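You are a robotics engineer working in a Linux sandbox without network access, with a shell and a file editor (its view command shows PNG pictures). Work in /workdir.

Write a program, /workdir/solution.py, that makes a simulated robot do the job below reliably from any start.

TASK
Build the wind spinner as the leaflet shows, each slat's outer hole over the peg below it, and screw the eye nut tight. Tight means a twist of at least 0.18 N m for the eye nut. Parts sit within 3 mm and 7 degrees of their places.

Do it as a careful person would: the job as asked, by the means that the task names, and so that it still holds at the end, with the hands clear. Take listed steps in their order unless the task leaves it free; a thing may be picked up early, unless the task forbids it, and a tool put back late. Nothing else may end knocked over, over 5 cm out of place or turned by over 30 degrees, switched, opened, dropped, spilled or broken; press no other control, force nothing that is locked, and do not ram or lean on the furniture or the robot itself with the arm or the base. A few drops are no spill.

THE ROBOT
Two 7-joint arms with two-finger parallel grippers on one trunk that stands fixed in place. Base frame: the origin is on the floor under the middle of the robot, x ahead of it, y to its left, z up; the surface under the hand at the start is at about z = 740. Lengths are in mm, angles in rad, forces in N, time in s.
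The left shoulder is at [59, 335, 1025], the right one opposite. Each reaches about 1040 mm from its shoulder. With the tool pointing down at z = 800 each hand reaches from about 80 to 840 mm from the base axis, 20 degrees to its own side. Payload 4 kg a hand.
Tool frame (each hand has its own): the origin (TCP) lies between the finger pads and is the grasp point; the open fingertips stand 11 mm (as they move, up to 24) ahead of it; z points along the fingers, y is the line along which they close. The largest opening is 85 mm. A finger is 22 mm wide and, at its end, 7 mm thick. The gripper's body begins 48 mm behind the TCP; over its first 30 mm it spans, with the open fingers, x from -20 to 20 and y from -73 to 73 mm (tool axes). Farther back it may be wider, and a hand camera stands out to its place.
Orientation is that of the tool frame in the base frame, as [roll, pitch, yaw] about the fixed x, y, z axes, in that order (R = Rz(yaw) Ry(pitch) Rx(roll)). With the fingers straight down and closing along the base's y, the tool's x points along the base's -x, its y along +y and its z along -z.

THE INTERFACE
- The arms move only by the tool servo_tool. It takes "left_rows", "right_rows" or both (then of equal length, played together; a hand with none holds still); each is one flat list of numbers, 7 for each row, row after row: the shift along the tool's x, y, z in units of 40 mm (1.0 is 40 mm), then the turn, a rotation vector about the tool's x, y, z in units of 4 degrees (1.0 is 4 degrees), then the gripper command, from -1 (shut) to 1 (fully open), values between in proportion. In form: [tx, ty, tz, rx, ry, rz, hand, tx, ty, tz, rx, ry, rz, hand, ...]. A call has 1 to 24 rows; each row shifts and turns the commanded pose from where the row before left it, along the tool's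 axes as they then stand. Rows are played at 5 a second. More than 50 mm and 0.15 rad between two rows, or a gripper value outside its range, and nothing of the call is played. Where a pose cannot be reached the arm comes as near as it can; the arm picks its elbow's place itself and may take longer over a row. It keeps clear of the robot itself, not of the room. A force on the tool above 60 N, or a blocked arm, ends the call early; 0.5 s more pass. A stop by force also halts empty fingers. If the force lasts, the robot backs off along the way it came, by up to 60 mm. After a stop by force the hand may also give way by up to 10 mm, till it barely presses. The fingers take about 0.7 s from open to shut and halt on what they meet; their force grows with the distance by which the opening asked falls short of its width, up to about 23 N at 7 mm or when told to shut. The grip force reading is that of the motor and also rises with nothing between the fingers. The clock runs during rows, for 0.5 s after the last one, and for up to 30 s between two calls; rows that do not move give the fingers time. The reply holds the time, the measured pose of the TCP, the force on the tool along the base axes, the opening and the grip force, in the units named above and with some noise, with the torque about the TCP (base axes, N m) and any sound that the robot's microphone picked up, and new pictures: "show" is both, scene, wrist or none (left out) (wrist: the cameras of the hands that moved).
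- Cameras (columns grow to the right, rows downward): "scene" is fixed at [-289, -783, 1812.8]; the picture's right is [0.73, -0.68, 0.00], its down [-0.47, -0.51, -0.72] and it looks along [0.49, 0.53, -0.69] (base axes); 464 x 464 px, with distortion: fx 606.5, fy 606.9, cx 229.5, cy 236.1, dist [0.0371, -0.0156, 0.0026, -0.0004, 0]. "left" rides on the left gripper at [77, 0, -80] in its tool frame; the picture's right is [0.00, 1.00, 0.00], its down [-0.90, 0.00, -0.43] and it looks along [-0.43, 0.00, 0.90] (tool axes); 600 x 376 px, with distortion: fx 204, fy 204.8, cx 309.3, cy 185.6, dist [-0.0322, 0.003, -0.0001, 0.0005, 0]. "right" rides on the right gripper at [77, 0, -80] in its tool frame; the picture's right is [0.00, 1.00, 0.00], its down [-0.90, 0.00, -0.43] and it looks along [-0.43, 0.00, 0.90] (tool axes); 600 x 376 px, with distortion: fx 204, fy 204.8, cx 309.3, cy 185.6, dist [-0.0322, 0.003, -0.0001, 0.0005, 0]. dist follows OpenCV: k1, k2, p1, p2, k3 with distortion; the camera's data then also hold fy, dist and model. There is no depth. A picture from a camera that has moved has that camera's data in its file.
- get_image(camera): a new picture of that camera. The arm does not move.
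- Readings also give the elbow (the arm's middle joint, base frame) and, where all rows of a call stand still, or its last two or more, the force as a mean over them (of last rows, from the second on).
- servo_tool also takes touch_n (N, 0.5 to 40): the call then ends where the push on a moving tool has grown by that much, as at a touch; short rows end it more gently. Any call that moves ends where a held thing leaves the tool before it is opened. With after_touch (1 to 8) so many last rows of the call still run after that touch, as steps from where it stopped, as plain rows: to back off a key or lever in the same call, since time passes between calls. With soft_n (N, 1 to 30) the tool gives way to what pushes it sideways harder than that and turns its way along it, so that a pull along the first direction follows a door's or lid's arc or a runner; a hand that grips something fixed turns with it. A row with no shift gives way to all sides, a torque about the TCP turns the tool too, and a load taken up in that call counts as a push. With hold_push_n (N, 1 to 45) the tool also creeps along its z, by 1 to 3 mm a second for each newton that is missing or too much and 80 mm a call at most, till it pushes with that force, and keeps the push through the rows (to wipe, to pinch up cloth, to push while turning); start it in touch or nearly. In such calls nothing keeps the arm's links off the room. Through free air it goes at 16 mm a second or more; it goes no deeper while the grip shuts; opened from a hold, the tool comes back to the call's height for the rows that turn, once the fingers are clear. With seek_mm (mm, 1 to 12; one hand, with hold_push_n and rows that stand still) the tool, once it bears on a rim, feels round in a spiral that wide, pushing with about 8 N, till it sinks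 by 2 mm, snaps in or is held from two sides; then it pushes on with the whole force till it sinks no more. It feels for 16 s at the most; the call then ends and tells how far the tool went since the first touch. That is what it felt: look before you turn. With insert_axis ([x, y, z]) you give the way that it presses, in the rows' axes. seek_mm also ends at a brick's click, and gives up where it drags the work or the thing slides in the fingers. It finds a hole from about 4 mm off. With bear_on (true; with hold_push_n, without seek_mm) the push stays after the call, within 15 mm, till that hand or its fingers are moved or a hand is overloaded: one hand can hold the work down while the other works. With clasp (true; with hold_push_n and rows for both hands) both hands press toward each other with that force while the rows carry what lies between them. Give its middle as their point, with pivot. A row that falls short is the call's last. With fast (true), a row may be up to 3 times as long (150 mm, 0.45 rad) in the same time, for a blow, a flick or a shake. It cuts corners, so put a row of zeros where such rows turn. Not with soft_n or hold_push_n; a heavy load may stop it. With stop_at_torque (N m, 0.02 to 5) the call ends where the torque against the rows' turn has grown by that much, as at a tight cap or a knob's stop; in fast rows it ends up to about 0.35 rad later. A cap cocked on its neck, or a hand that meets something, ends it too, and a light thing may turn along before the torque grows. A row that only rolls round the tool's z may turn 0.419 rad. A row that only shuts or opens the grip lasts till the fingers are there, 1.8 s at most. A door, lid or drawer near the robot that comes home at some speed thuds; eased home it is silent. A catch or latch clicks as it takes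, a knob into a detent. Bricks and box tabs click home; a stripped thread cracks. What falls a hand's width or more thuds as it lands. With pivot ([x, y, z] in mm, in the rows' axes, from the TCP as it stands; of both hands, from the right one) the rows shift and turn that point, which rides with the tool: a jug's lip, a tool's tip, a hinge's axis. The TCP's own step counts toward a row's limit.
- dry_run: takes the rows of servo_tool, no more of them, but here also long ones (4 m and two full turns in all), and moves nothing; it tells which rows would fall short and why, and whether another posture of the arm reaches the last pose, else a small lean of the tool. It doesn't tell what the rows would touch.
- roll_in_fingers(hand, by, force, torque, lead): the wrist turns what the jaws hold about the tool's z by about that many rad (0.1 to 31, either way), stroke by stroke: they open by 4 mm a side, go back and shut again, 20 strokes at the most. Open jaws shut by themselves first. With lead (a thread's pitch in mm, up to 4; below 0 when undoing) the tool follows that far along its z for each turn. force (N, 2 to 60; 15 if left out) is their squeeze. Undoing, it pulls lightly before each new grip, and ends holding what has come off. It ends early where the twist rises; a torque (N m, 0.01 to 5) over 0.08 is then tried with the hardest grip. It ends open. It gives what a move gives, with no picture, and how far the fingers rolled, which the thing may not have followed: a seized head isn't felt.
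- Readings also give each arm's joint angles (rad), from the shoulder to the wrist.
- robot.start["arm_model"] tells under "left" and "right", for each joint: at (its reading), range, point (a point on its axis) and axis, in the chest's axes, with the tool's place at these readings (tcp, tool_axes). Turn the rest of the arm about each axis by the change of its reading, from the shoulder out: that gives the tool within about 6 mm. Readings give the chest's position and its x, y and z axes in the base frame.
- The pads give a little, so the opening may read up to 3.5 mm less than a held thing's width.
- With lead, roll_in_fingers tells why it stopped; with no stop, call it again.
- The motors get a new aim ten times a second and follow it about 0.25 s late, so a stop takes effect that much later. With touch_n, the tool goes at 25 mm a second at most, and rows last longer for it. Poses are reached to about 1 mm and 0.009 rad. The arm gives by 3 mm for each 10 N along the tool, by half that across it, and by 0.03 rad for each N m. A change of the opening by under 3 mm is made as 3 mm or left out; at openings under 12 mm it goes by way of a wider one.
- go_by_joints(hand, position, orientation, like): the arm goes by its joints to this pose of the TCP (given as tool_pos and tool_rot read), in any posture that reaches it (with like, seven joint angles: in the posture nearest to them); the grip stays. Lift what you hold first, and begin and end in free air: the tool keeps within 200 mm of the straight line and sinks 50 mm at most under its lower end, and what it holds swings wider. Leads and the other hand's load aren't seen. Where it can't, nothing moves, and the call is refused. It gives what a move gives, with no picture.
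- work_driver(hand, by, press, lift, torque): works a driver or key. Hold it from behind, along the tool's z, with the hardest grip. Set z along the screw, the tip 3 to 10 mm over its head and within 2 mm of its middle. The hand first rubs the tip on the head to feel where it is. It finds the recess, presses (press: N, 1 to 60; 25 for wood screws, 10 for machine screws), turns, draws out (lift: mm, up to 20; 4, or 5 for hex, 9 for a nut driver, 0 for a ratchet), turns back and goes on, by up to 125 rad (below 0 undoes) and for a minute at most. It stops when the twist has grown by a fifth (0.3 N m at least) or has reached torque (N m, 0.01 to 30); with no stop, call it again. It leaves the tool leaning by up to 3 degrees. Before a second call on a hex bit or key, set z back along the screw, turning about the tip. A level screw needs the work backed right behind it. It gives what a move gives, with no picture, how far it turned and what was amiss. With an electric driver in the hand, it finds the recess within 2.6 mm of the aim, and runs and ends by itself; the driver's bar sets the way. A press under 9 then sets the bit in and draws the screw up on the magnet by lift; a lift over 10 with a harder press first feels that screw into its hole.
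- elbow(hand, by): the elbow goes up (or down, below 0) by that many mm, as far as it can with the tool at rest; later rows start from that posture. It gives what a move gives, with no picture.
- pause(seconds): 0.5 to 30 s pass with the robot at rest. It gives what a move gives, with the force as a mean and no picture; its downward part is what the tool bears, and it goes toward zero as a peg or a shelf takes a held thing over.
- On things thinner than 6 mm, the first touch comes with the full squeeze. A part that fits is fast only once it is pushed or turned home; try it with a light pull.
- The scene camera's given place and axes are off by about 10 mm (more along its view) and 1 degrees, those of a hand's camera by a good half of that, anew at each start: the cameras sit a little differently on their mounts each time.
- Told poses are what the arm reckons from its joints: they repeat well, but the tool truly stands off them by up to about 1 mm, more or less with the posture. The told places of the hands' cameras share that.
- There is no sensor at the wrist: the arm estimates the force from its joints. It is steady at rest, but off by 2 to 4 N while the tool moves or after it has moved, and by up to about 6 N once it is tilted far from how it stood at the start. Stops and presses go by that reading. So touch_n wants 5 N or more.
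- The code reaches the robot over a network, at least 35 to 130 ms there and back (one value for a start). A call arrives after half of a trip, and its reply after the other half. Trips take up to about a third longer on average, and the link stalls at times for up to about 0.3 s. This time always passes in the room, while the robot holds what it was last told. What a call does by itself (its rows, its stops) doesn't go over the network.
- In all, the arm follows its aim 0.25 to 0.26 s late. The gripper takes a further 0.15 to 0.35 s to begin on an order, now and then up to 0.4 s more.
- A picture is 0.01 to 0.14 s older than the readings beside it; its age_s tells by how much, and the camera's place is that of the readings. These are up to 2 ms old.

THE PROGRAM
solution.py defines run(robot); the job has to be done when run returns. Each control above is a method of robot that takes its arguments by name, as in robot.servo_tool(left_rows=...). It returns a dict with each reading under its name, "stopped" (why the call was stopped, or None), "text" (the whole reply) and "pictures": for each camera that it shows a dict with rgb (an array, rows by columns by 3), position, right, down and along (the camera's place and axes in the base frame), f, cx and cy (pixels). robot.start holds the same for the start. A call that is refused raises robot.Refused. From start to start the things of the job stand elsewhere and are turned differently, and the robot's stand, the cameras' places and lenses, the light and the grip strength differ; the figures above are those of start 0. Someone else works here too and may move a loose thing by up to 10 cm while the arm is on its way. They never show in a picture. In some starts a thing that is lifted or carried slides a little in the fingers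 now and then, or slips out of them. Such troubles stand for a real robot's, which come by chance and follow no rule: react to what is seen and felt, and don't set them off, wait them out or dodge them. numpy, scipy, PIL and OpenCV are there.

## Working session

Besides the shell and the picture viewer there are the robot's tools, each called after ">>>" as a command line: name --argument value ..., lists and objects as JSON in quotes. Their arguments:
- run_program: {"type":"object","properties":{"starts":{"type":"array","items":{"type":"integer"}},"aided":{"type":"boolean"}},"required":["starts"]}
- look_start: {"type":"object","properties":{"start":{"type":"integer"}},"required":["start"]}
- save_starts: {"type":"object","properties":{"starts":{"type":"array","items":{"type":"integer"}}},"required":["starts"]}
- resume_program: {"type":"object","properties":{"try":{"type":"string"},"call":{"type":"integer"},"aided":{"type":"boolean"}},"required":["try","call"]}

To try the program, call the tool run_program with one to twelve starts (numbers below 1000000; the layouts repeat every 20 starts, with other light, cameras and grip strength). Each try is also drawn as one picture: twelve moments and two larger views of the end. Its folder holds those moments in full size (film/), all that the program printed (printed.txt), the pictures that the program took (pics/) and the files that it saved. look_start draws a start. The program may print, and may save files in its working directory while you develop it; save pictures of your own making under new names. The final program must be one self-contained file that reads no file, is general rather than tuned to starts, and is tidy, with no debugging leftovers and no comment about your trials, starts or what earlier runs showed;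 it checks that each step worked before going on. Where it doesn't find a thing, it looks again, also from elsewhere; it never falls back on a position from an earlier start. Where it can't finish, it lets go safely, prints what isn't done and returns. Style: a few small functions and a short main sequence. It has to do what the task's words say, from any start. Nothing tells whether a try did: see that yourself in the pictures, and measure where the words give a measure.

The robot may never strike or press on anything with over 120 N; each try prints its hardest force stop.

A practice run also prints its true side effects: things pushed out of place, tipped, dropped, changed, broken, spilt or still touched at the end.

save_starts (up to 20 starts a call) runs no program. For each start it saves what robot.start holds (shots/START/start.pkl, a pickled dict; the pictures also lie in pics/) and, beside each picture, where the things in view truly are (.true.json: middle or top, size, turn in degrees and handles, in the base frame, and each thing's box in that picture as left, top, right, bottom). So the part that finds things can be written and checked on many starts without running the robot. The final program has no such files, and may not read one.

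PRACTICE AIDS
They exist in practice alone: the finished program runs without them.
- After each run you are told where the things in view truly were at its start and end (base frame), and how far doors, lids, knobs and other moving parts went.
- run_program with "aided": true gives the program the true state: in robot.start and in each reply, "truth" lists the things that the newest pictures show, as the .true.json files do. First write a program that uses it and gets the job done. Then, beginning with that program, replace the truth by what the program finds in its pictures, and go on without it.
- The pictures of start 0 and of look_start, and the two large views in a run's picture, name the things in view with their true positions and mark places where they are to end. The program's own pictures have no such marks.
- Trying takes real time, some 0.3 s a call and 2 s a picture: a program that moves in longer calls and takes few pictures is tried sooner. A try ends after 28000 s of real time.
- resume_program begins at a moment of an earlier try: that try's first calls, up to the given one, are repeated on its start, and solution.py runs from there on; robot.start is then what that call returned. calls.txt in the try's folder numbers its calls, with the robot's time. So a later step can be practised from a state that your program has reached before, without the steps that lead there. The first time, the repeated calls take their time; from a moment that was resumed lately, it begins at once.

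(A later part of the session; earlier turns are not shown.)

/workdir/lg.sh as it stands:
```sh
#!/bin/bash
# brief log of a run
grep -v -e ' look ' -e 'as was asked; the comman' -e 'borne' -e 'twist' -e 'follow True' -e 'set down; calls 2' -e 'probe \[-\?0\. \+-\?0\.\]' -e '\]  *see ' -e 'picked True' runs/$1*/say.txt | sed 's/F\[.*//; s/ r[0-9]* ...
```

```bash
cd /workdir && ls && wc -l src/*.py && ./lg.sh 037_start60 200 | tail -80
```

```text
col.py
dbg.py
dev.py
e1.py
ed.py
exp2.py
exp3.py
exp4.py
exp5.py
exp_common.py
geo.py
geo2.py
hd.py
leaf.py
lg.sh
lib0.py
mk.sh
mont.py
mont2.py
my
par.sh
pics
rp.py
runs
shots
solution.py
src
start0
surv
t1.py
t10.py
t11.py
t12.py
t13.py
t14.py
t15.py
t16.py
t17.py
t18.py
t19.py
t2.py
t20.py
t21.py
t22.py
t23.py
t24.py
t25.py
t26.py
t27.py
t28.py
t29.py
t3.py
t4.py
t5.py
t6.py
t7.py
t8.py
t9.py
tab.py
vis0.py
x_exp.py
x_nonut.py
x_res.py
  160 src/a_geom.py
  219 src/b_parts.py
  182 src/c_vision.py
  217 src/d_hand.py
  200 src/e_find.py
  181 src/f_bench.py
  126 src/g_plan.py
  259 src/h_act.py
   79 src/i_main.py
 1623 total
[30 79s] survey 12 of 12 foot [387.55 -35.58 754.51] h-94.4 t0.0 ['nut [287.02   8.88 769.27] h139.7 t104.7']
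[30 79s] == step 0 blue
[30 79s]   pick blue [ 386.62 -320.21  754.5 ] h89.9 t0.0 right lean 35 w28 op44 r9.8
[52 149s]    set down; calls 3 height 0.2 r p[386.9 -52.9 804.6] 
[57 155s] == step 1 green
[57 155s]   pick green [493.51 249.92 754.5 ] h131.5 t0.0 left lean 35 w28 op44 r9.3
[76 206s]    set down; calls 3 height 0.3 l p[382.5 -18.6 817.3] 
[81 213s] == step 2 yellow
[81 213s]   pick yellow [326.3 169.2 754.5] h89.9 t0.0 left lean 35 w28 op44 r8.1
[94 402s] REFUSED go_by_joints it found no way there; nothing moved
[106 428s]    set down; calls 3 height 0.6 l p[376.9 -20.3 832.1] 
[111 435s] == step 3 orange
[111 435s]   pick nut [287.02   8.88 769.27] h139.7 t104.7 left lean 110 w23.5 op39.5 r5.4
[122 462s]   hand over
[134 486s]   handed over r p[ 465.7   72.4 1038.3] 
[136 494s]   lay down
[146 519s]   laid nut [ 465.03 -203.39  754.51] h-138.1 t0.0
[146 519s] == step 3 orange
[146 519s]   pick orange [270.39 173.23 754.5 ] h-99.2 t0.0 left lean 35 w28 op44 r9.1
[158 550s] REFUSED go_by_joints it found no way there; nothing moved
[170 573s]    set down; calls 3 height 0.4 l p[372.5 -25.9 843.4] 
[175 579s] == step 4 red
[175 579s]   pick red [386.35 179.17 754.5 ] h-90.1 t0.0 left lean 25 w28 op44 r9.3
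[197 631s]    set down; calls 3 height 0.6 l p[374.8 -32.5 856.3] 
[202 637s] == step 5 red
[202 637s]   pick red [ 326.71 -340.21  754.51] h90.0 t0.0 right lean 25 w28 op44 r9.7
[221 680s]    set down; calls 3 height -0.8 r p[400.2 -33.2 868.4] 
[226 686s] == step 6 orange
[226 686s]   pick orange [ 449.52 -449.42  754.51] h170.1 t0.0 right lean 25 w28 op44 r9.8
[248 724s]    set down; calls 3 height -0.1 r p[377.1 -39.6 884.9] 
[253 730s] == step 7 yellow
[253 730s]   pick yellow [ 506.41 -330.32  754.51] h-89.9 t0.0 right lean 25 w28 op44 r9.8
[266 756s] REFUSED go_by_joints it found no way there; nothing moved
[278 781s]    set down; calls 3 height 0.1 r p[378.9 -44.  899.7] 
[283 787s] == step 8 green
[283 787s]   pick green [ 266.94 -340.13  754.5 ] h-90.0 t0.0 right lean 35 w28 op44 r8.9
[296 809s] REFUSED go_by_joints it found no way there; nothing moved
[308 833s]    set down; calls 3 height 0.1 r p[381.1 -50.1 908.2] 
[313 839s] == step 9 blue
[313 839s]   pick blue [309.66 306.05 754.5 ] h-67.2 t0.0 left lean 25 w28 op44 r9.5
[333 879s]    set down; calls 3 height -1.0 l p[386.3 -47.5 923. ] 
[338 885s] == step 10 bead
[338 885s]   pick bead [506.46 118.55 754.5 ] h0.0 t0.0 left lean 0 w30 op46 r9.5
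[358 923s]    on rod; probe [1.4 0. ] l p[386.6 -35.1 951.5] 
[361 926s]    set down; calls 3 height -0.6 l p[386.9 -35.4 932.5] 
[366 932s] == step 11 nut
[366 932s]   pick nut [ 465.03 -203.39  754.51] h-138.1 t0.0 right lean 0 w6.4 op22.4 r9.7
[393 982s]    inspect True NOT STACKED
[395 988s] == step 11 nut
[400 1003s]   screw from 3.9 left
[403 1006s]   stopped: servo_tool stopped in row 22 (left hand): the torque grew by the amount asked; the commanded pose is now the measured one
[473 1206s]   stopped: servo_tool stopped in row 15 (left hand): the torque grew by the amount asked; the commanded pose is now the measured one
[484 1226s]   stopped: servo_tool stopped in row 6 (left hand): the torque grew by the amount asked; the commanded pose is now the measured one
[491 1237s]   screwed; height 0.0
[493 1239s] The wind spinner is built and its eye nut is tight.
```

```bash
cd /workdir && cat src/a_geom.py src/b_parts.py src/c_vision.py
```

```text
"""Builds the wind spinner: ten slats and a bead threaded on the rod, then the eye nut screwed tight.

Lengths are in mm, angles in degrees, poses are 4 x 4 matrices in the base frame.
"""
import collections
import contextlib
import functools
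import itertools

import cv2
import numpy as np
from scipy.spatial.transform import Rotation

inv, norm = np.linalg.inv, np.linalg.norm


# ---------------------------------------------------------------- geometry

def pose(place=(0, 0, 0), axes=np.eye(3)):
    T = np.eye(4)
    T[:3, :3], T[:3, 3] = axes, place
    return T


def shift(x=0, y=0, z=0):
    return pose((x, y, z))


def raised(T, height):
    return shift(z=height) @ T


def rotation(vector):
    return cv2.Rodrigues(np.array(vector, float))[0]


def turn(axes, *angles):
    """Turns about the moving axes, one after the other."""
    turns = [rotation(np.eye(3)['xyz'.index(axis)] * np.radians(angle)) for axis, angle in zip(axes, angles)]
    return pose(axes=functools.reduce(np.matmul, turns))


def apply(T, points):
    return np.asarray(points, float) @ T[:3, :3].T + T[:3, 3]


def unit(v):
    return v / (norm(v, axis=-1, keepdims=True) + 1e-12)


def wrap(angle):
    return (angle + 180) % 360 - 180


def heading(v):
    return np.degrees(np.arctan2(v[1], v[0]))


def tilt(T):
    return np.degrees(np.arccos(np.clip(T[2, 2], -1, 1)))


def level(T):
    """The same place and heading, standing upright."""
    return pose(T[:3, 3]) @ turn('z', heading(T[:, 0]))


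def offset(A, B):
    """Shift and rotation vector (rad) that take pose A to pose B, along the base axes."""
    return np.r_[B[:3, 3] - A[:3, 3], Rotation.from_matrix(B[:3, :3] @ A[:3, :3].T).as_rotvec()]


def moved(T, step):
    return pose(T[:3, 3] + step[:3], rotation(step[3:]) @ T[:3, :3])


def between(A, B, count):
    return [moved(A, step) for step in np.linspace(0, offset(A, B), count)]


def tool(yaw=0, lean=0):
    """Fingers down. At yaw 0 the hand's camera looks toward +x; lean swings the fingertips that way."""
    return turn('zy', yaw, 180 - lean)


def pointing_down(T):
    return moved(T, np.r_[0, 0, 0, Rotation.align_vectors([0, 0, -1], T[:3, 2])[0].as_rotvec()])


def grid(xs, ys, zs):
    return np.stack(np.meshgrid(xs, ys, zs, indexing='ij'), -1).reshape(-1, 3)


def box(low, high, T=np.eye(4)):
    """A solid box as (pose of its middle, half sizes)."""
    low, high = np.array(low, float), np.array(high, float)
    return T @ pose((low + high) / 2), (high - low) / 2


def disc_boxes(radius, height, T):
    corner = np.array([0.98, 0.39, 0]) * radius
    return [box(-corner, corner + [0, 0, height], T @ turn('z', angle)) for angle in (0, 45, 90, 135)]


def grown(boxes, margin):
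    return [(T, half + margin) for T, half in boxes]


def clearance(boxes, others):
    """The least gap between two sets of boxes along a separating axis, up to 40; not above zero where they overlap."""
    (A, a), (B, b) = (map(np.array, zip(*group)) for group in (boxes, others))
    u, v, apart = A[:, :3, :3].swapaxes(1, 2), B[:, :3, :3].swapaxes(1, 2), B[:, :3, 3] - A[:, None, :3, 3]
    i, j = np.nonzero((abs(apart) - a[:, None] @ abs(u) - (b[:, None] @ abs(v))[:, 0]).max(2) < 40)
    u, v = u[i], v[j]
    axes = np.hstack([u, v, unit(np.cross(u[:, :, None], v[:, None])).reshape(-1, 9, 3)]).swapaxes(1, 2)
    gaps = abs(apart[i, j, None] @ axes) - a[i, None] @ abs(u @ axes) - b[j, None] @ abs(v @ axes)
    return gaps.max((1, 2)).min(initial=40)


def hidden(points, eye, boxes):
    """Which of the points lie behind one of the boxes as seen from the eye."""
    blocked = np.zeros(len(points), bool)
    for T, half in boxes:
        start, ray = (eye - T[:3, 3]) @ T[:3, :3], T[:3, :3].T @ (points - eye).T + 1e-9
        a, b = (-half - start)[:, None] / ray, (half - start)[:, None] / ray
        enter, leave = np.minimum(a, b).max(0), np.maximum(a, b).min(0)
        blocked |= (enter < leave) & (enter < 0.985) & (leave > 0)
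    return blocked


def tip_reach(opening):
    """How far the fingertips stand ahead of the TCP."""
    return np.sqrt(57.15 ** 2 - (opening / 2 - 5) ** 2) - 32.1


@functools.cache
def finger_boxes(opening):
    tip, w = tip_reach(opening), opening / 2
    steps = [(11, w, w + 7.2, tip - 7, tip), (11, w, w + 14.5, tip - 39, tip - 7),
             (17, w - 4, w + 34, tip - 55, tip - 39), (20, 12, max(62, w + 37), -90, tip - 55)]
    return [box((-x, min(s * a, s * b), z0), (x, max(s * a, s * b), z1))
            for x, a, b, z0, z1 in steps for s in (1, -1)]


PALM = box((-23, -43, -90), (23, 43, -46))
WRIST = [box((-43, -43, -140), (43, 43, -82)), box((-50, -50, -360), (50, 50, -137))]
FITTINGS = [box((-56, -18, -118), (-30, 18, -79)), box((58, -19, -120), (102, 19, -77)),
            box((30, -51, -170), (88, 51, -134))]       # what stands out from the wrist, such as the camera


def hand_boxes(T, opening):
    return [(T @ middle, half) for middle, half in [*finger_boxes(opening), PALM, *WRIST, *FITTINGS]]


Grasp = collections.namedtuple('Grasp', 'pose width')       # the tool's pose in the part's frame


def pinch(T, width, lean=0):
    """A grasp along the y of T with the fingertips down to its origin."""
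    return Grasp(T @ shift(z=11 * abs(np.sin(np.radians(lean)))) @ tool(0, lean) @ shift(z=-tip_reach(width)), width)


# ---------------------------------------------------------------- the parts' shapes

ORDER = ['blue', 'green', 'yellow', 'orange', 'red', 'red', 'orange', 'yellow', 'green', 'blue', 'bead']
LENGTH = {'blue': 80, 'green': 105, 'yellow': 130, 'orange': 155, 'red': 180}
WIDTH, THICK = 28, 13               # of every slat
ARM, PEG_TURN, PEG_HIGH = 24, 200, 8    # outer hole and peg lie this far from the rod, and this far apart
FOOT_HIGH, ROD_HIGH, BEAD_HIGH = 22, 179, 18
RING_HIGH, RING_RADIUS, RING_TUBE, PITCH = 27.5, 13.3, 3.2, 1      # of the eye nut
TABLE_Z, BOARD_SIZE = 740, (800, 320, 15)

# hue and its tolerance, range of saturation, range of brightness; the grey board counts as neutral and 1
COLOURS = {'red': (2, 9, 0.42, 2, 0.15, 9), 'orange': (21, 8, 0.57, 2, 0.15, 9), 'yellow': (48, 9, 0.48, 2, 0.15, 9),
           'green': (132, 35, 0.25, 2, 0.15, 9), 'blue': (218, 18, 0.33, 2, 0.15, 9),
           'nut': (43, 10, 0.46, 2, 0.15, 9), 'glint': (52, 13, 0.12, 2, 1.9, 9),
           'bead': (32, 9, 0.22, 0.6, 0.4, 9), 'peg': (32, 14, 0.2, 0.58, 0.5, 9),
           'board': (0, 200, -1, 0.2, 0.6, 1.5), 'foot': (0, 200, -1, 0.28, -1, 0.78)}


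def edge_line(a, b, out, outline, spacing=4):
    """Samples of an edge, one per row: place, direction, outward side, whether it is outline."""
    a, b = np.array(a, float), np.array(b, float)
    count = int(np.clip(norm(b - a) / spacing, 3, 30))
    samples = np.full((count, 10), [*a, *unit(b - a), *out, outline])
    samples[:, :3] += np.arange(1, count + 1)[:, None] / (count + 1) * (b - a)
    return samples


def edge_arc(middle, radius, count, outline=False, start=0.0, span=2 * np.pi):
    a = start + (np.arange(count) + 0.5) / count * span
    out = np.c_[np.cos(a), np.sin(a), 0 * a]
    return np.c_[middle + radius * out, -np.sin(a), np.cos(a), 0 * a, out, np.full(count, outline)]


def box_edges(eye, low, high):
    """The edges that show. The far edge of a side seen at a grazing angle counts as outline only."""
    bounds, found = np.array([low, high], float), []
    for i, j, si, sj in itertools.product(range(3), range(3), (0, 1), (0, 1)):
        if i < j:
            ends = bounds.copy()
            ends[:, i], ends[:, j] = bounds[si, i], bounds[sj, j]
            out = np.zeros(3)
            out[i], out[j] = 2 * si - 1, 2 * sj - 1
            facing = (out * unit(eye - ends.mean(0)))[[i, j]]
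            if facing.max() > 0:
                outline = facing.min() <= 0
                edge = edge_line(*ends, out, outline)
                narrow = facing[np.argmin((bounds[1] - bounds[0])[[j, i]])]
                found.append(np.c_[edge, np.full(len(edge), not (0 < narrow < 0.3 and outline))])
    return np.vstack(found)


def cylinder_edges(eye, radius, low, high, count):
    near = np.arctan2(eye[1], eye[0])
    half = np.arccos(min(radius / norm(eye[:2]), 1))
    found = []
    for a in (near - half, near + half):
        out = np.array([np.cos(a), np.sin(a), 0])
        found.append(edge_line(radius * out + [0, 0, low], radius * out + [0, 0, high], out, True, 2.5))
    for z, face_shows, way in ((low, eye[2] < low, -1), (high, eye[2] > high, 1)):
        found.append(edge_arc([0, 0, z], radius, count, not face_shows, near - half, 2 * half))
        if face_shows:
            found.append(edge_arc([0, 0, z], radius, count, True, near + half, 2 * np.pi - 2 * half))
        else:
            found[-1][:, 6:9] = [0, 0, way]
    return np.vstack(found)


def sharp(*edges):
    """Marks edge samples as fit for exact measuring."""
    edges = np.vstack(edges)
    return np.c_[edges, np.ones(len(edges))]


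class Part:
    """A thing of known shape. The origin is the middle of its underside."""
    low = high = None
    length = 30

    def __init__(self, name, T):
        self.name, self.T = name, T
        self.views = []     # that show it where it lies
        self.score = 0      # how well they agree with its pose

    def boxes(self):
        return [box(self.low, self.high, self.T)]

    def at(self, T):
        return type(self)(self.name, T)

    def edges(self, eye):
        return box_edges(eye, self.low, self.high)


class Board(Part):
    """The grey work board. Its origin is the middle of its top."""
    low, high = np.multiply(BOARD_SIZE, (-0.5, -0.5, -1)), np.multiply(BOARD_SIZE, (0.5, 0.5, 0))


class Slat(Part):
    """Its x points from the middle hole to the outer hole."""
    peg = apply(turn('z', PEG_TURN), [ARM, 0, THICK])

    def __init__(self, name, T):
        super().__init__(name, T)
        self.length = LENGTH[name]
        self.low, self.high = (-self.length / 2, -WIDTH / 2, 0), (self.length / 2, WIDTH / 2, THICK)

    def boxes(self):
        return super().boxes() + [box(self.peg - [3, 3, 0], self.peg + [3, 3, PEG_HIGH], self.T)]

    def proper_grasps(self):
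        """By the sides at the middle hole, leaning so that the rod passes the hand."""
        return [pinch(turn('z', end) @ shift(-2, 0, 1.5), WIDTH, lean) for end in (0, 180) for lean in (35, 25, 0)]

    def other_grasps(self):
        """By the sides or faces anywhere along it, by the peg, or by the ends."""
        places = [along for along in (0, 20, -20, 45, -45, 70, -70) if abs(along) < self.length / 2 - 15]
        ways = [(0, -4, 0), (0, -4, 30), (0, -4, -30), (0, -1, 0), (0, 1, 0), (0, 3, 0), (12, -1, 0), (-12, -1, 0)]
        middle, grasps = shift(z=THICK / 2), []
        for side, end, along, (roll, z, lean) in itertools.product(range(0, 360, 90), (0, 180), places, ways):
            T = middle @ turn('xz', side + roll, end) @ shift(along, 0, z)
            grasps.append(pinch(T, THICK if side % 180 else WIDTH, lean))
        for yaw, (x, z, lean) in itertools.product(range(0, 360, 90), ((0, 1.5, 0), (0, 3, 0), (5, 1, 25))):
            grasps.append(pinch(pose(self.peg) @ turn('z', yaw) @ shift(x, 0, z), 6, lean))
        for roll, yaw in itertools.product(range(0, 360, 20), (90, -90)) if self.length < 85 else ():
            grasps.append(pinch(middle @ turn('xz', roll, yaw) @ shift(z=-4), self.length))
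        return grasps

    def edges(self, eye):
        z = THICK - 0.5 if eye[2] > THICK / 2 else 0.5
        holes = [edge_arc([x, 0, z], 3.35, 10) for x in (0, ARM)]
        edges = box_edges(eye, self.low, self.high)
        return np.vstack([edges, sharp(*holes)]) if abs(unit(eye)[2]) > 0.25 else edges


class Foot(Part):
    """The rod's foot. Its x points to the peg."""

    def boxes(self):
        return disc_boxes(40, FOOT_HIGH - 2, self.T)

    def edges(self, eye):
        return sharp(cylinder_edges(eye, 40, 0, 18, 24), edge_arc([ARM, 0, FOOT_HIGH + PEG_HIGH - 1], 2.7, 10))


class Rod(Part):
    """The rod by itself, with the foot's origin."""
    low, high = (-3, -3, 0), (3, 3, ROD_HIGH)

    def edges(self, eye):
        edges = cylinder_edges(eye, 3, ROD_HIGH - 75, ROD_HIGH - 2, 1)
        return sharp(edges[edges[:, 5] > 0.5])


class Bead(Part):
    def boxes(self):
        return disc_boxes(15, BEAD_HIGH, self.T)

    def proper_grasps(self):
        return [pinch(turn('z', yaw) @ shift(z=2.5), 30) for yaw in range(0, 360, 45)]

    def other_grasps(self):
        ways = [(turn('zy', yaw, side) @ shift(z=-6), lean) for yaw in range(0, 360, 30)
                for side, lean in ((0, 0), (0, 30), (0, -30), (90, 0), (-90, 0))]
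        return [pinch(shift(z=BEAD_HIGH / 2) @ T, 30, lean) for T, lean in ways]

    def edges(self, eye):
        side = cylinder_edges(eye, 14.9, 4, 14, 14)
        top = edge_arc([0, 0, BEAD_HIGH], 11, 28, True)
        rim = side[(side[:, 9] > 0) & ((side[:, 2] < 13.9) | (abs(unit(eye)[2]) > 0.75))]
        far = top[(top[:, :2] @ unit(eye[:2]) < -5) & (abs(unit(eye)[2]) < 0.65)]
        return sharp(rim, far, edge_arc([0, 0, BEAD_HIGH - 1 if eye[2] > 9 else 1], 3.3, 12))


class Nut(Part):
    """Its z is the thread's axis, toward the ring; the ring lies in the x-z plane."""

    def boxes(self):
        ring = [box((-16, -3, 18), (16, 3, 44), self.T), box((-11, -3, 13), (11, 3, 18), self.T)]
        return disc_boxes(11.8, 13, self.T) + ring

    def proper_grasps(self):
        return [pinch(turn('z', yaw) @ shift(z=15), 2 * RING_TUBE) for yaw in (0, 180)]

    def other_grasps(self):
        """By the ring's faces from above, or by the body from the side."""
        grasps = [pinch(turn('z', yaw) @ shift(z=23), 2 * RING_TUBE, lean) for yaw in (0, 180) for lean in (0, 25, -25)]
        slants = (75, 1.5), (90, 3), (110, 1), (130, -3)
        for side, yaw, (slant, z) in itertools.product(range(0, 360, 15), (0, 180), slants):
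            grasps.append(pinch(shift(z=z) @ turn('zyz', side, slant, yaw) @ shift(z=-8), 23.5))
        return grasps

    @staticmethod
    def contains(points):
        x, y, z = np.moveaxis(points, -1, 0)
        body = (np.hypot(x, y) < 11.5) & (z > 0) & (z < 13)
        return body | (np.hypot(np.hypot(x, z - RING_HIGH) - RING_RADIUS, y) < RING_TUBE)

    def edges(self, eye):
        a = np.linspace(-0.8, np.pi + 0.8, 22)
        middle = np.c_[RING_RADIUS * np.cos(a), 0 * a, RING_HIGH + RING_RADIUS * np.sin(a)]
        along = np.c_[-np.sin(a), 0 * a, np.cos(a)]
        out = unit(np.cross(along, eye - middle))
        ring = [np.c_[middle + s * RING_TUBE * out, along, s * out, np.ones(len(a))] for s in (1, -1)]
        edges = np.vstack([cylinder_edges(eye, 11.8, 0, 13, 20), *ring])
        edges = edges[edges[:, 9] > 0]
        beside = edges[:, :3] + edges[:, 6:9]
        sight = beside[:, None] + np.arange(-30, 31, 2.0)[:, None] * unit(beside - eye)[:, None]
        return sharp(edges[~self.contains(sight).any(1)])


def boxes_of(parts):
    return [solid for part in parts for solid in part.boxes()]


def new_part(name, T):
    return {'bead': Bead, 'nut': Nut}.get(name, Slat)(name, T)


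# ---------------------------------------------------------------- pictures and model fitting

class View:
    """A picture of a hand's camera."""

    def __init__(self, picture, hand):
        self.hand, self.tool = hand, hand.pose
        self.cover = [(self.tool @ T, half + 1) for T, half in [*finger_boxes(float(hand.read('opening'))), PALM]]
        axes = Rotation.from_matrix(np.c_[picture['right'], picture['down'], picture['along']])
        self.told = pose(picture['position'], axes.as_matrix())
        self.lens = np.array([[picture['f'], 0, picture['cx']], [0, picture['fy'], picture['cy']], [0, 0, 1]])
        self.dist = np.array(picture['dist'], float)
        self.rgb = picture['rgb'].astype(np.float32)
        hand.grey = self.board_colour()
        self.rgb /= np.float32(hand.grey)
        self.hsv = cv2.cvtColor(cv2.GaussianBlur(self.rgb, (0, 0), 0.6), cv2.COLOR_RGB2HSV)
        self.masks = {}

    def board_colour(self):
        """How the grey board comes out in this picture."""
        points = self.hand.ground[self.shows(self.hand.ground)]
        colours = self.sample(self.rgb, points).clip(1) if len(points) else np.zeros((0, 3))
        grey = self.hand.grey
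        for within in (0.35, 0.15, 0.08):
            near = np.ptp(np.log(colours / grey), axis=1) < within
            grey = np.median(colours[near], 0) if near.sum() > 40 else grey
        return grey

    @property
    def camera(self):
        return self.told @ self.hand.mount

    @property
    def eye(self):
        return self.camera[:3, 3]

    def mask(self, name, glare=0):
        """How much each pixel looks like the named part, 0 to 1. Glare takes that share of the saturation away."""
        if (name, glare) not in self.masks:
            hue, within, least, most, darkest, brightest = COLOURS[name]
            h, s, v = cv2.split(self.hsv)
            margins = [(within - abs(wrap(h - hue))) / 5, (s - least * (1 - glare)) / 0.16, (most - s) / 0.16,
                       (v - darkest) / 0.1, (brightest - v) / 0.3]
            mask = np.prod([np.clip(margin + 0.5, 0, 1) for margin in margins], 0)
            self.masks[name, glare] = np.maximum(mask, self.mask('glint')) if name == 'nut' else mask
        return self.masks[name, glare]

    def pixels(self, points):
        local = apply(inv(self.camera), points)
        flat = np.clip(local[..., :2] / np.maximum(local[..., 2:], 1), -2, 2)
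        x, y = flat[..., 0], flat[..., 1]
        (k1, k2, p1, p2, k3), r = self.dist, x * x + y * y
        bulge = 1 + r * (k1 + r * (k2 + r * k3))
        bent = np.stack([x * bulge + 2 * p1 * x * y + p2 * (r + 2 * x * x),
                         y * bulge + 2 * p2 * x * y + p1 * (r + 2 * y * y)], -1)
        return bent * self.lens[[0, 1], [0, 1]] + self.lens[:2, 2]

    def shows(self, points, covers=()):
        at = self.pixels(points)
        inside = ((at > 4) & (at < np.array(self.rgb.shape[1::-1]) - 5)).all(1)
        return inside & ~hidden(points, self.eye, [*self.cover, *covers])

    def weights(self, points, covers=()):
        """How well the points show: best from near and from straight above."""
        sight = self.eye - points
        return self.shows(points, covers) * (300 * sight[:, 2] / (sight ** 2).sum(1)) ** 2

    def sample(self, image, points):
        return read_pixels(image, self.pixels(points))


def read_pixels(image, at):
    grid = np.float32(at if at.ndim == 3 else at[None])
    values = cv2.remap(image, grid, None, cv2.INTER_CUBIC, borderMode=cv2.BORDER_REPLICATE)
    return values if at.ndim == 3 else values[0]


def find_edges(image, at, across, reach):
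    """Distance in pixels along 'across' to the nearest strong edge, NaN where there is none.

    In a mask the edge must lead from inside to outside; in a colour picture any change counts.
    """
    steps = np.arange(-reach - 1.5, reach + 1.6, 0.5)
    line = at[:, None] + steps[:, None] * across[:, None]
    profile = sum(read_pixels(image, line + a * across[:, None, ::-1] * [1, -1]) for a in (-0.8, 0, 0.8)) / 3
    change = profile[:, :-3] - profile[:, 3:]
    change, least = (norm(change, axis=2), 0.09) if image.ndim == 3 else (change, 0.12)
    steps = (steps[4:-1] + steps[1:-4]) / 2
    before, here, after = change[:, :-2], change[:, 1:-1], change[:, 2:]
    peaks = here * (here >= after) * (here > before) * (here > least)
    best = np.arange(len(at)), np.argmax(peaks * np.exp(-0.5 * (steps / reach) ** 2), 1)
    bend = np.minimum(before[best] - 2 * here[best] + after[best], -1e-6)
    return np.where(peaks[best] > 0, steps[best[1]] + 0.25 * (before[best] - after[best]) / bend, np.nan)


def measure(part, view, reach, covers=()):
    """Edge samples of the part in the view: their places, pixels per mm of shift, and misses in pixels.

    A wide search follows the outline of the part's colour, a narrow one all of its edges.
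    """
    edges = part.edges(apply(inv(part.T), view.eye))
    by_colour = reach > 3 and part.name in (*ORDER, 'nut')
    edges = edges[edges[:, 9 if by_colour else 10] > 0]
    points = apply(part.T, edges[:, :3])
    shown = view.shows(points, covers)
    if shown.sum() < 10 or norm(points[0] - view.eye) > 620:
        return np.zeros((0, 3)), np.zeros((0, 3)), np.zeros(0)
    edges, points = edges[shown], points[shown]
    at = view.pixels(points)
    slope = np.stack([view.pixels(points + 0.1 * e) - at for e in np.eye(3)], -1) * 10
    along, out = (np.einsum('nij,nj->ni', slope, edges[:, k:k + 3] @ part.T[:3, :3].T) for k in (3, 6))
    across = unit(along[:, ::-1] * [1, -1])
    across *= np.where((across * out).sum(1) < 0, -1, 1)[:, None]
    miss = find_edges(view.mask(part.name) if by_colour else view.rgb, at, across, reach)
    return points, np.einsum('ni,nij->nj', across, slope), miss


# slack for a part that may lie anyhow, level at any height, or flat on a known surface
FREE, LEVEL, FLAT = (20, 20, 20, 20, 20, 20), (20, 20, 20, 0.01, 0.01, 20), (20, 20, 0.01, 0.01, 0.01, 20)

# how many pixels far a fit looks for edges, round after round
FINE = (3, 2.5, 2, 1.5, 1.5)
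NEAR = (6, 4, 4, *FINE)
WIDE = (12, 9, *NEAR)


def fit(parts, views, reaches, slack=FREE, axes=np.eye(3), covers=(), calibrate=False):
    """Moves the parts (and the cameras on their mounts) till the edges in the views agree with them.

    slack says how far (mm, degrees) a part may stray from its present pose along and about the axes.
    """
    hands = list({view.hand.name: view.hand for view in views}.values()) if calibrate else []
    things, frame = len(parts) + len(hands), np.kron(np.eye(2), axes)
    stiff = [frame @ np.diag((np.array(s) * np.repeat([1, np.pi / 180], 3)) ** -2.0) @ frame.T
             for s in [slack] * len(parts) + [(6, 6, 6, 0.8, 0.8, 0.8)] * len(hands)]
    prior = np.einsum('ab,aij->aibj', np.eye(things), stiff).reshape(6 * things, -1)
    homes = [part.T for part in parts]
    for reach in reaches:
        slopes, misses = [np.zeros((0, 6 * things))], [np.zeros(0)]
        for (k, part), view in itertools.product(enumerate(parts), views):
            points, slope, miss = measure(part, view, reach, covers)
            rows = np.zeros((len(points), things, 6))
            rows[:, k] = np.c_[slope, np.cross(points - part.T[:3, 3], slope)]
            if calibrate:
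                own = np.kron(np.eye(2), view.told[:3, :3])
                rows[:, len(parts) + hands.index(view.hand)] = -np.c_[slope, np.cross(points - view.eye, slope)] @ own
            slopes.append(rows[np.isfinite(miss)].reshape(-1, 6 * things))
            misses.append(miss[np.isfinite(miss)])
        strayed = np.concatenate([offset(home, part.T) for home, part in zip(homes, parts)]
                                 + [offset(np.eye(4), hand.mount) for hand in hands])
        step = robust_step(np.vstack(slopes), np.concatenate(misses), prior, strayed, reach).reshape(-1, 6)
        for part, change in zip(parts, step):
            part.T = moved(part.T, change)
        for hand, change in zip(hands, step[len(parts):]):
            hand.mount = moved(hand.mount, change)


def robust_step(slopes, misses, prior, strayed, reach):
    """A least squares step that pays little heed to stray edges."""
    step = np.zeros(len(prior))
    for spread in reach * np.array([0.8, 0.5, 0.3, 0.25]):
        weighted = slopes.T / (1 + ((misses - slopes @ step) / spread) ** 2) / (0.5 * reach) ** 2
        step = np.linalg.solve(weighted @ slopes + prior, weighted @ misses - prior @ strayed)
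    return step


def agreement(part, views, covers=()):
    """The share of the part's edges that the views show just where its pose puts them."""
    miss = np.concatenate([[]] + [measure(part, view, 2, covers)[2] for view in views])
    return float((abs(miss) < 0.8).mean()) if len(miss) else 0.0


def votes(name, points, views, covers=(), doubt=0.05):
    """How far the views agree that the points have the named colour, 0 to 1."""
    weights = [view.weights(points, covers) for view in views]
    return sum(w * view.sample(view.mask(name), points) for w, view in zip(weights, views)) / (sum(weights) + doubt)


def best_views(place, views, count=6):
    return sorted(views, key=lambda view: -view.weights(place[None])[0])[:count]
```

```bash
cd /workdir && cat src/d_hand.py src/e_find.py
```

```text
# ---------------------------------------------------------------- arms and hands

class Mishap(Exception):
    """A step did not work out. It is worth another try after a fresh look."""


class Halt(Exception):
    """The job cannot go on."""


class Arm:
    """The arm's geometry, to choose postures with a high elbow and room in every joint."""
    SWIVELS = np.array([0, 20, -20, 40, -40, 55, -55])      # of the elbow, from its highest place
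    MARGINS = np.array([0.3, 0.1, 0.3, 0.08, 0.3, 0.12, 0.3])

    def __init__(self, start, name):
        model = start['arm_model'][name]
        self.at, self.range, self.axis = (np.array(model[key]) for key in ('at', 'range', 'axis'))
        self.range[3, 0] += 0.3     # keeps the elbow bent
        self.point = np.array(model['point']) + start['chest position']
        self.tool = pose(np.add(model['tcp'], start['chest position']), np.transpose(model['tool_axes']))
        chain = np.vstack([self.point[1::2], self.tool[:3, 3]])
        self.links = norm(np.diff(chain, axis=0), axis=1)
        self.shoulder = np.r_[self.point[0, :2], chain[0, 2]]
        self.sense = np.sign(self.axis[2] @ (chain[1] - chain[0]))
        self.zero = self.at - self.twists(*self.axis[1:], self.tool[:3, 0])

    def twists(self, *axes):
        """The angle about each joint's axis from the axis before it to the one after it."""
        axes = unit(np.stack(np.broadcast_arrays([1, 0, 0], self.axis[0], *axes), -2))
        before, own, after = axes[..., :-2, :], axes[..., 1:-1, :], axes[..., 2:, :]
        return np.arctan2((np.cross(before, after) * own).sum(-1), (before * after).sum(-1))

    def place(self, joints):
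        T = np.eye(4)
        for point, axis, angle in zip(self.point, self.axis, joints - self.at):
            T = T @ pose(point, rotation(axis * angle)) @ pose(-point)
        return T @ self.tool

    def posture(self, *poses):
        """The first pose's joint angles in the posture that suits all poses best, and the room that it leaves.

        The room is 1 where it is ample, 0 at the joints' margins, and -1 at their limits or out of reach.
        """
        (upper, fore, hand), T = self.links, np.array(poses)
        span = T[:, :3, 3] - hand * T[:, :3, 2] - self.shoulder
        far = norm(span, axis=1, keepdims=True)
        way, ahead = span / far, (upper ** 2 - fore ** 2 + far ** 2) / (2 * far)
        if abs(ahead).max() >= upper:
            return None, -1
        above, swivel = unit([0, 0, 1] - way[:, 2:] * way), np.radians(self.SWIVELS)[:, None, None]
        aside = np.cos(swivel) * above + np.sin(swivel) * np.cross(way, above)
        elbow = ahead * way + np.sqrt(upper ** 2 - ahead ** 2) * aside
        u, f, t = unit(elbow), unit(span - elbow), T[:, :3, 2]
        first = np.cross([0, 0, 1], u) * np.sign((u * way)[..., :2].sum(-1, keepdims=True))
        s = self.sense
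        joints = self.zero + self.twists(first, s * u, np.cross(u, f), s * f, np.cross(f, t), s * t, T[:, :3, 0])
        joints = (joints + np.pi) % (2 * np.pi) - np.pi
        room = np.minimum(joints - self.range[:, 0], self.range[:, 1] - joints) / self.MARGINS - 1
        room = room.min((1, 2)).clip(max=1)
        choice = np.argmax(room - abs(self.SWIVELS) / 100)
        return joints[choice, 0], room[choice]

    def room(self, *poses):
        return self.posture(*poses)[1]

    def lifted(self, T, height):
        """The pose so much higher and, at the end of the arm's reach, as much nearer to the shoulder."""
        T, inward = raised(T, height), unit((self.shoulder - T[:3, 3]) * [1, 1, 0])
        return max(T, pose(inward * height) @ T, key=lambda T: min(self.room(T), 0))

    def winding(self, joints):
        """How far the wrist stands turned from the middle of its range, the way that tightens a nut."""
        return np.degrees(self.sense * joints[6])


class Hand:
    """One arm with its gripper and camera."""

    def __init__(self, robot, name):
        self.robot, self.name, self.arm = robot, name, Arm(robot.start, name)
        self.side = 1 if name == 'left' else -1
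        self.reading = robot.start
        self.aim = self.pose            # the commanded pose, from which the next rows count
        self.gap = 85                   # the commanded opening
        self.mount = np.eye(4)          # where the camera truly sits, seen from where it is told to sit
        self.grey = np.array([95., 95, 95])     # how the board looks to the camera
        self.ground = grid(range(300, 580, 8), range(-330, 330, 8), TABLE_Z + 15)      # points on the board
        self.load = None                # the part in the fingers
        self.grip = self.width = None   # its pose in the tool frame, and its width between the fingers
        self.way_back = []              # to where it was picked up

    def read(self, what):
        return np.array(self.reading[f'{self.name}_{what}'])

    @property
    def pose(self):
        return pose(self.read('tool_pos'), Rotation.from_euler('xyz', self.read('tool_rot')).as_matrix())

    def boxes(self, T):
        """The hand and what it holds, with the tool at the pose."""
        return hand_boxes(T, float(self.read('opening'))) + (self.load.at(T @ self.grip).boxes() if self.load else [])

    def rows(self, path, stride, swing):
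        """Rows that lead from the commanded pose through the poses of the path."""
        rows, last = [], self.aim
        for goal in path:
            step = offset(last, goal)
            count = int(np.ceil(max(norm(step[:3]) / stride, np.degrees(norm(step[3:])) / swing, 1e-3)))
            for _ in range(count):
                local = step.reshape(2, 3) @ last[:3, :3] / count
                rows.append([*local[0] / 40, *np.degrees(local[1]) / 4, self.gap / 42.5 - 1])
                last = moved(last, step / count)
        return rows

    def order(self, control, **arguments):
        """Tells whether the robot carried the call through."""
        try:
            self.reading = control(**arguments)
        except self.robot.Refused:
            return False
        return not self.reading['stopped']

    def go(self, *path, stride=45, swing=8, show='none', **options):
        """Moves along straight lines. Tells whether the hand arrived."""
        rows = self.rows(path, stride, swing)
        calls = ({f'{self.name}_rows': np.ravel(rows[k:k + 24]).tolist()} for k in range(0, len(rows), 24))
        ran = all(self.order(self.robot.servo_tool, **call, show=show, **options) for call in calls)
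        return self.arrive(path[-1], ran)

    def swing_to(self, T, joints):
        angles = Rotation.from_matrix(T[:3, :3]).as_euler('xyz')
        return self.arrive(T, self.order(self.robot.go_by_joints, hand=self.name, position=T[:3, 3].tolist(),
                                         orientation=angles.tolist(), like=joints.tolist()))

    def arrive(self, goal, ran):
        """Notes where a move has ended, and checks that the load is still there."""
        miss = offset(self.pose, goal)
        self.aim = goal if ran and norm(miss[:3]) < 8 else self.pose
        if self.load and self.read('opening') < self.width - 5:
            self.load = None
            raise Mishap('the part has slipped out of the fingers')
        return ran and norm(miss[:3]) < 4 and norm(miss[3:]) < 0.03

    def fly(self, goal, obstacles, then=()):
        """Goes by the joints, as high as the obstacles need, into a posture that suits the poses that follow."""
        for height in min(self.aim[2, 3], goal[2, 3]) + np.arange(0, 300, 25):
            first, last = (self.arm.lifted(T, max(height - T[2, 3], 0)) for T in (self.aim, goal))
            joints = self.arm.posture(last, goal, *then)[0]
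            if joints is None:
                break
            way = [self.arm.place(q) for q in np.linspace(self.read('joint angles'), joints, 14)]
            way = [raised(T, up) for T, up in zip(way, np.linspace(first[2, 3] - self.aim[2, 3], 0, 14))]
            if clearance([solid for T in way for solid in self.boxes(T)], obstacles) > 20:
                if first[2, 3] > self.aim[2, 3] + 1:
                    self.go(first)
                legs = np.linspace(self.read('joint angles'), joints, 4)[1:3]
                if (self.swing_to(last, joints)
                        or all(self.swing_to(self.arm.place(q), q) for q in legs) and self.swing_to(last, joints)):
                    return height <= goal[2, 3] or self.go(goal)
        return False

    def must_go(self, *path):
        """Moves through free air, and makes up for what the last touch has shifted the commanded pose."""
        self.go(*path)
        if not self.reading['stopped'] and 1.5 < norm(offset(self.pose, path[-1]) * [1, 1, 1, 80, 80, 80]) < 8:
            self.aim = self.pose
            self.go(path[-1])
        miss = offset(self.pose, path[-1])
        if norm(miss[:3]) > 4 or norm(miss[3:]) > 0.03:
            raise Mishap(f'the {self.name} hand was stopped on its way')

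    def feel(self, goal, force, stride=3):
        """Moves on till the hand meets something, then eases off. Tells how far from the goal it got stuck."""
        self.go(goal, stride=stride, touch_n=force)
        short = norm(offset(self.pose, goal)[:3])
        if norm(offset(self.pose, self.aim)[:3]) > 1.5:
            self.go(self.pose)
        return short

    def set_gap(self, gap):
        self.gap = min(gap, 85)
        self.go(self.aim)
        return float(self.read('opening'))

    def take(self, part, grasp):
        """Feels its way over the part and grips it."""
        at = part.T @ grasp.pose
        self.must_go(at @ shift(z=-30))
        if self.feel(at, 9, stride=5) > 5:
            raise Mishap(f'the fingers do not get round the {part.name} part')
        self.grab(part, grasp)

    def grab(self, part, grasp):
        if not -4.5 < self.set_gap(0) - grasp.width < 3.5:
            self.release(grasp.width + 10)
            raise Mishap(f'the fingers did not close on the {part.name} part')
        self.load, self.grip, self.width = part, inv(self.pose) @ part.T, grasp.width
        self.grip[1, 3] = inv(grasp.pose)[1, 3]

    def release(self, gap):
        self.load, self.way_back = None, []
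        self.set_gap(gap)

    def look(self):
        """Takes a picture, and from it measures how the load sits in the fingers."""
        self.go(self.aim, show='wrist')
        view = View(self.reading['pictures'][self.name], self)
        if self.load:
            held = find_held(self.load.at(view.tool @ self.grip), view)
            if not held:
                raise Mishap('the part has slipped in the fingers')
            self.grip = inv(view.tool) @ held.T
            view.cover += grown(held.boxes(), 1)
        return view


# ---------------------------------------------------------------- finding the parts

class TopView:
    """What a set of views shows on a level plane."""
    CELL = 4
    XS, YS = np.arange(120, 840, CELL), np.arange(-720, 720, CELL)

    def __init__(self, views, z, covers=()):
        self.views, self.covers, self.points = views, covers, grid(self.XS, self.YS, z)
        self.shape = len(self.XS), len(self.YS)
        self.pixels = [view.pixels(self.points).reshape(*self.shape, 2) for view in views]
        weights = np.array([view.weights(self.points, covers).reshape(self.shape) for view in views])
        self.weights = weights / (weights.sum(0) + 0.05)
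        self.allowed = np.ones(self.shape, bool)

    def within(self, boxes, margin):
        inside = np.zeros(len(self.points), bool)
        for T, half in boxes:
            inside |= (abs((self.points - T[:3, 3]) @ T[:3, :3]) < half + [margin, margin, 30]).all(1)
        return inside.reshape(self.shape)

    def patches(self, name, length, width, headings, least, count=1):
        """The poses of the best patches of that colour: rectangles, or discs if square. They score 1 at most."""
        seen = sum(w * read_pixels(view.mask(name), at) for w, view, at in zip(self.weights, self.views, self.pixels))
        reach = int(np.hypot(length, width) / 2 + 14) // self.CELL
        cells = grid(*[np.arange(-reach, reach + 1) * self.CELL] * 2, 0)
        scores = []
        for angle in headings:
            x, y, _ = abs(apply(turn('z', -angle), cells)).T
            out = np.hypot(x, y) - width / 2 if length == width else np.maximum(x - length / 2, y - width / 2)
            inside, around = out < 0, (out > 3) & (out < 12)
            kernel = (inside / inside.sum() - around / around.sum()).reshape(2 * reach + 1, -1)
            scores.append((cv2.filter2D(seen * self.allowed, -1, kernel) * self.allowed).ravel())
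        angles, scores, found = np.array(headings)[np.argmax(scores, 0)], np.max(scores, 0), []
        while len(found) < count and scores.max() > least:
            cell = scores.argmax()
            found.append(pose(self.points[cell]) @ turn('z', angles[cell]))
            scores[norm(self.points - self.points[cell], axis=1) < max(length / 4, 25) / (1 + (count > 5))] = 0
        return found


def best_fit(guesses, views, covers, reaches=WIDE, slack=FREE, enough=0.85):
    """Fits one guess after the other, and returns the part that agrees best with the views."""
    best, most = None, 0.45
    for part in guesses:
        near = best_views(part.T[:3, 3], views)
        fit([part], near, reaches, slack, covers=covers)
        part.score = agreement(part, near, covers)
        if part.score > most:
            best, most = part, part.score
        if part.score > enough:
            break
    return best


def has_colour(part, views, covers):
    """Whether the part's colour shows just inside its outline."""
    seen = []
    for view in best_views(part.T[:3, 3], views):
        edges = part.edges(apply(inv(part.T), view.eye))
        points = apply(part.T, (edges[:, :3] - 2 * edges[:, 6:9])[edges[:, 9] > 0])
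        seen += [*view.sample(view.mask(part.name, glare=0.35), points)[view.shows(points, covers)]]
    return bool(seen) and np.mean(seen) > 0.4


def find_held(part, view):
    """Measures a part between the pads, along which it may have slid or swung, though seldom far."""
    slides = [(5, 0, 0), (-5, 0, 0), (0, 5, 0), (0, -5, 0), (0, 0, 8), (0, 0, -8), (10, 0, 0), (-10, 0, 0)]
    best, most = None, 0.4
    for x, z, angle, reaches in [(0, 0, 0, FINE), (0, 0, 0, WIDE), *((*slide, NEAR) for slide in slides)]:
        guess = part.at(view.tool @ shift(x, 0, z) @ turn('y', angle) @ inv(view.tool) @ part.T)
        fit([guess], [view], reaches, (3, 0.5, 3, 1, 5, 1), view.tool[:3, :3])
        score = agreement(guess, [view]) - norm(offset(part.T, guess.T)[:3]) / 50
        if score > most:
            best, most = guess, score + 0.03
        if score > 0.7:
            break
    return best


def orient(slat, views):
    """Turns the slat's model end for end or face for face, to where the views show the peg and the outer hole."""
    slat.views = views

    def evidence(T):
        total = 0.3 * (tilt(T) < 8) + 0.2 * (tilt(T) < 90)      # a slat seldom lies with its peg down, and never flat
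        for view in views:
            eye = apply(inv(T), view.eye)
            face = THICK if eye[2] > THICK / 2 else 0
            spots = apply(T, [[ARM, 0, face], [ARM / 2, 0, face], *(slat.peg + grid((0, 8, -8), 0, 5))])
            weights = view.weights(spots, slat.at(T).boxes()[:1])
            hole, paint, peg, *beside = view.sample(view.rgb, spots).clip(0.01)
            total += weights[0] * abs(unit(eye)[2]) ** 2 * (0.8 - hole.max() / paint.max())
            stands_out = min(*norm(beside - peg, axis=1) / norm(beside, axis=1) / 0.25, 1)
            total += weights[2] * (stands_out * (0.5 + view.sample(view.mask('peg'), spots)[2]) - 0.4)
        return total
    flips = [np.eye(4)] + [shift(z=THICK / 2) @ turn(axis, 180) @ shift(z=-THICK / 2) for axis in 'xyz']
    slat.T = max((slat.T @ flip for flip in flips), key=evidence)


def slat_guesses(name, top, count):
    patches = top.patches(name, LENGTH[name], WIDTH, range(0, 180, 6), 0.25, count)
    return [Slat(name, T @ shift(z=-THICK / 2)) for T in patches]


def find_slat(name, top):
    """Takes the slat to lie level, unless the views agree better with a tilted one."""
    rolls = [shift(z=THICK / 2 - sink) @ turn('x', roll) @ shift(z=-THICK / 2)
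             for roll, sink in ((0, 0), (0, 15), (35, 10), (-35, 10), (90, 0))]
    guesses = [guess.T @ roll for guess in slat_guesses(name, top, 3) for roll in rolls]
    found = [best_fit((Slat(name, T) for T in guesses if slack is FREE or tilt(T) < 1), top.views, top.covers,
                      slack=slack) for slack in (LEVEL, FREE)]
    slat = max(filter(None, found), key=lambda slat: slat.score, default=None)
    if slat:
        orient(slat, best_views(slat.T[:3, 3], top.views))
    return slat


def find_bead(name, top):
    ways = [np.eye(4), shift(z=-15)] + [turn('zx', angle, 90) @ shift(y=6) for angle in range(0, 180, 30)]
    guesses = (Bead(name, T @ way @ shift(z=-BEAD_HIGH / 2))
               for T in top.patches(name, 30, 30, [0], 0.2, 3) for way in ways)
    return best_fit(guesses, top.views, top.covers, NEAR, enough=0.65)


def find_nut(name, top):
    guesses = (nut_near(T[:3, 3], top) for T in top.patches(name, 28, 28, [0], 0.12, 3))
    return best_fit(guesses, top.views, top.covers, (), enough=0.55)


def nut_near(place, top):
    """Tries the nut's shape in all the ways it can lie against the votes in the space around the place."""
    views, steps = best_views(place, top.views), np.arange(-45, 46, 3)
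    space = grid(steps, steps, steps)
    filled = votes('nut', place + space, views, top.covers).reshape([len(steps)] * 3)
    solid, shifts = space[Nut.contains(space / 2)] / 2, space[(abs(space) <= 15).all(1)]
    guesses = []
    for angle, lean in itertools.product(range(0, 360, 20), (0, 107, 132)):
        lying = turn('zx', angle, lean) @ shift(z=-18)
        cells = np.round((apply(lying, solid[::23])[None] + shifts[:, None] + 45) / 3).astype(int).clip(0, 30)
        scores = filled[tuple(np.moveaxis(cells, 2, 0))].mean(1)
        guesses.append(Nut('nut', pose(place + shifts[scores.argmax()]) @ lying))

    def overlap(nut):
        total = 0
        for view in views:
            at = np.unique(view.pixels(apply(nut.T, solid)).round() @ [1, 1j])
            total += (read_pixels(view.mask('nut'), np.c_[at.real, at.imag]) - 0.35).sum() * norm(view.eye - place)
        return total
    guesses = sorted(guesses, key=overlap)[-5:]
    for nut in guesses:
        fit([nut], views, NEAR, covers=top.covers)
    return max(guesses, key=overlap)


def find_foot(views, board):
    top = TopView(views, board.T[2, 3] + 19)
    top.allowed = top.within(board.boxes(), 0)
    guesses = (Foot('foot', raised(T, -19)) for T in top.patches('foot', 80, 80, [0], 0.1, 30))
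    foot = best_fit(guesses, views, (), NEAR, FLAT, enough=0.72)
    if foot:
        views = best_views(foot.T[:3, 3], views)
        around = edge_arc([0, 0, FOOT_HIGH + PEG_HIGH - 2], ARM, 120)[:, :3]
        seen = np.maximum(votes('peg', apply(foot.T, around), views) - 0.2, 0)
        foot.T = foot.T @ turn('z', heading(seen @ around))
        fit([foot], views, FINE, FLAT)
        return foot if seen.any() else None


def find_board(views):
    """Finds the board, and on the way learns from the slats how the cameras sit on their mounts."""
    top = TopView(views, TABLE_Z + BOARD_SIZE[2] + 9)
    slats = []
    for name in ORDER[:-1]:
        top.allowed = ~top.within(boxes_of(slats), 5)
        slats += slat_guesses(name, top, 1)
    fit(slats, views, WIDE, calibrate=True)
    slats = [slat for slat in slats if agreement(slat, views) > 0.6]
    if len(slats) < 5:
        return None
    for slat in slats:
        orient(slat, best_views(slat.T[:3, 3], views))
    fit(slats, views, FINE[2:], calibrate=True)
    top = TopView(views, np.median([slat.T[2, 3] for slat in slats]))
    for T in top.patches('board', *BOARD_SIZE[:2], np.arange(-105, -74, 1.5), 0.1):
        board = Board('board', T)
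        fit([board], views, NEAR, FLAT, covers=grown(boxes_of(slats), 4))
        return board


def lay_flat(part, views, heights, covers):
    """Sets the model flat on one of the surfaces if the views agree with that as well."""
    for z in heights:
        if tilt(part.T) < 12 and abs(part.T[2, 3] - z) < 4:
            flat = part.at(raised(level(part.T), z - part.T[2, 3]))
            fit([flat], views, FINE, FLAT, covers=covers)
            if agreement(flat, views, covers) > agreement(part, views, covers) - 0.15:
                part.T = flat.T
```

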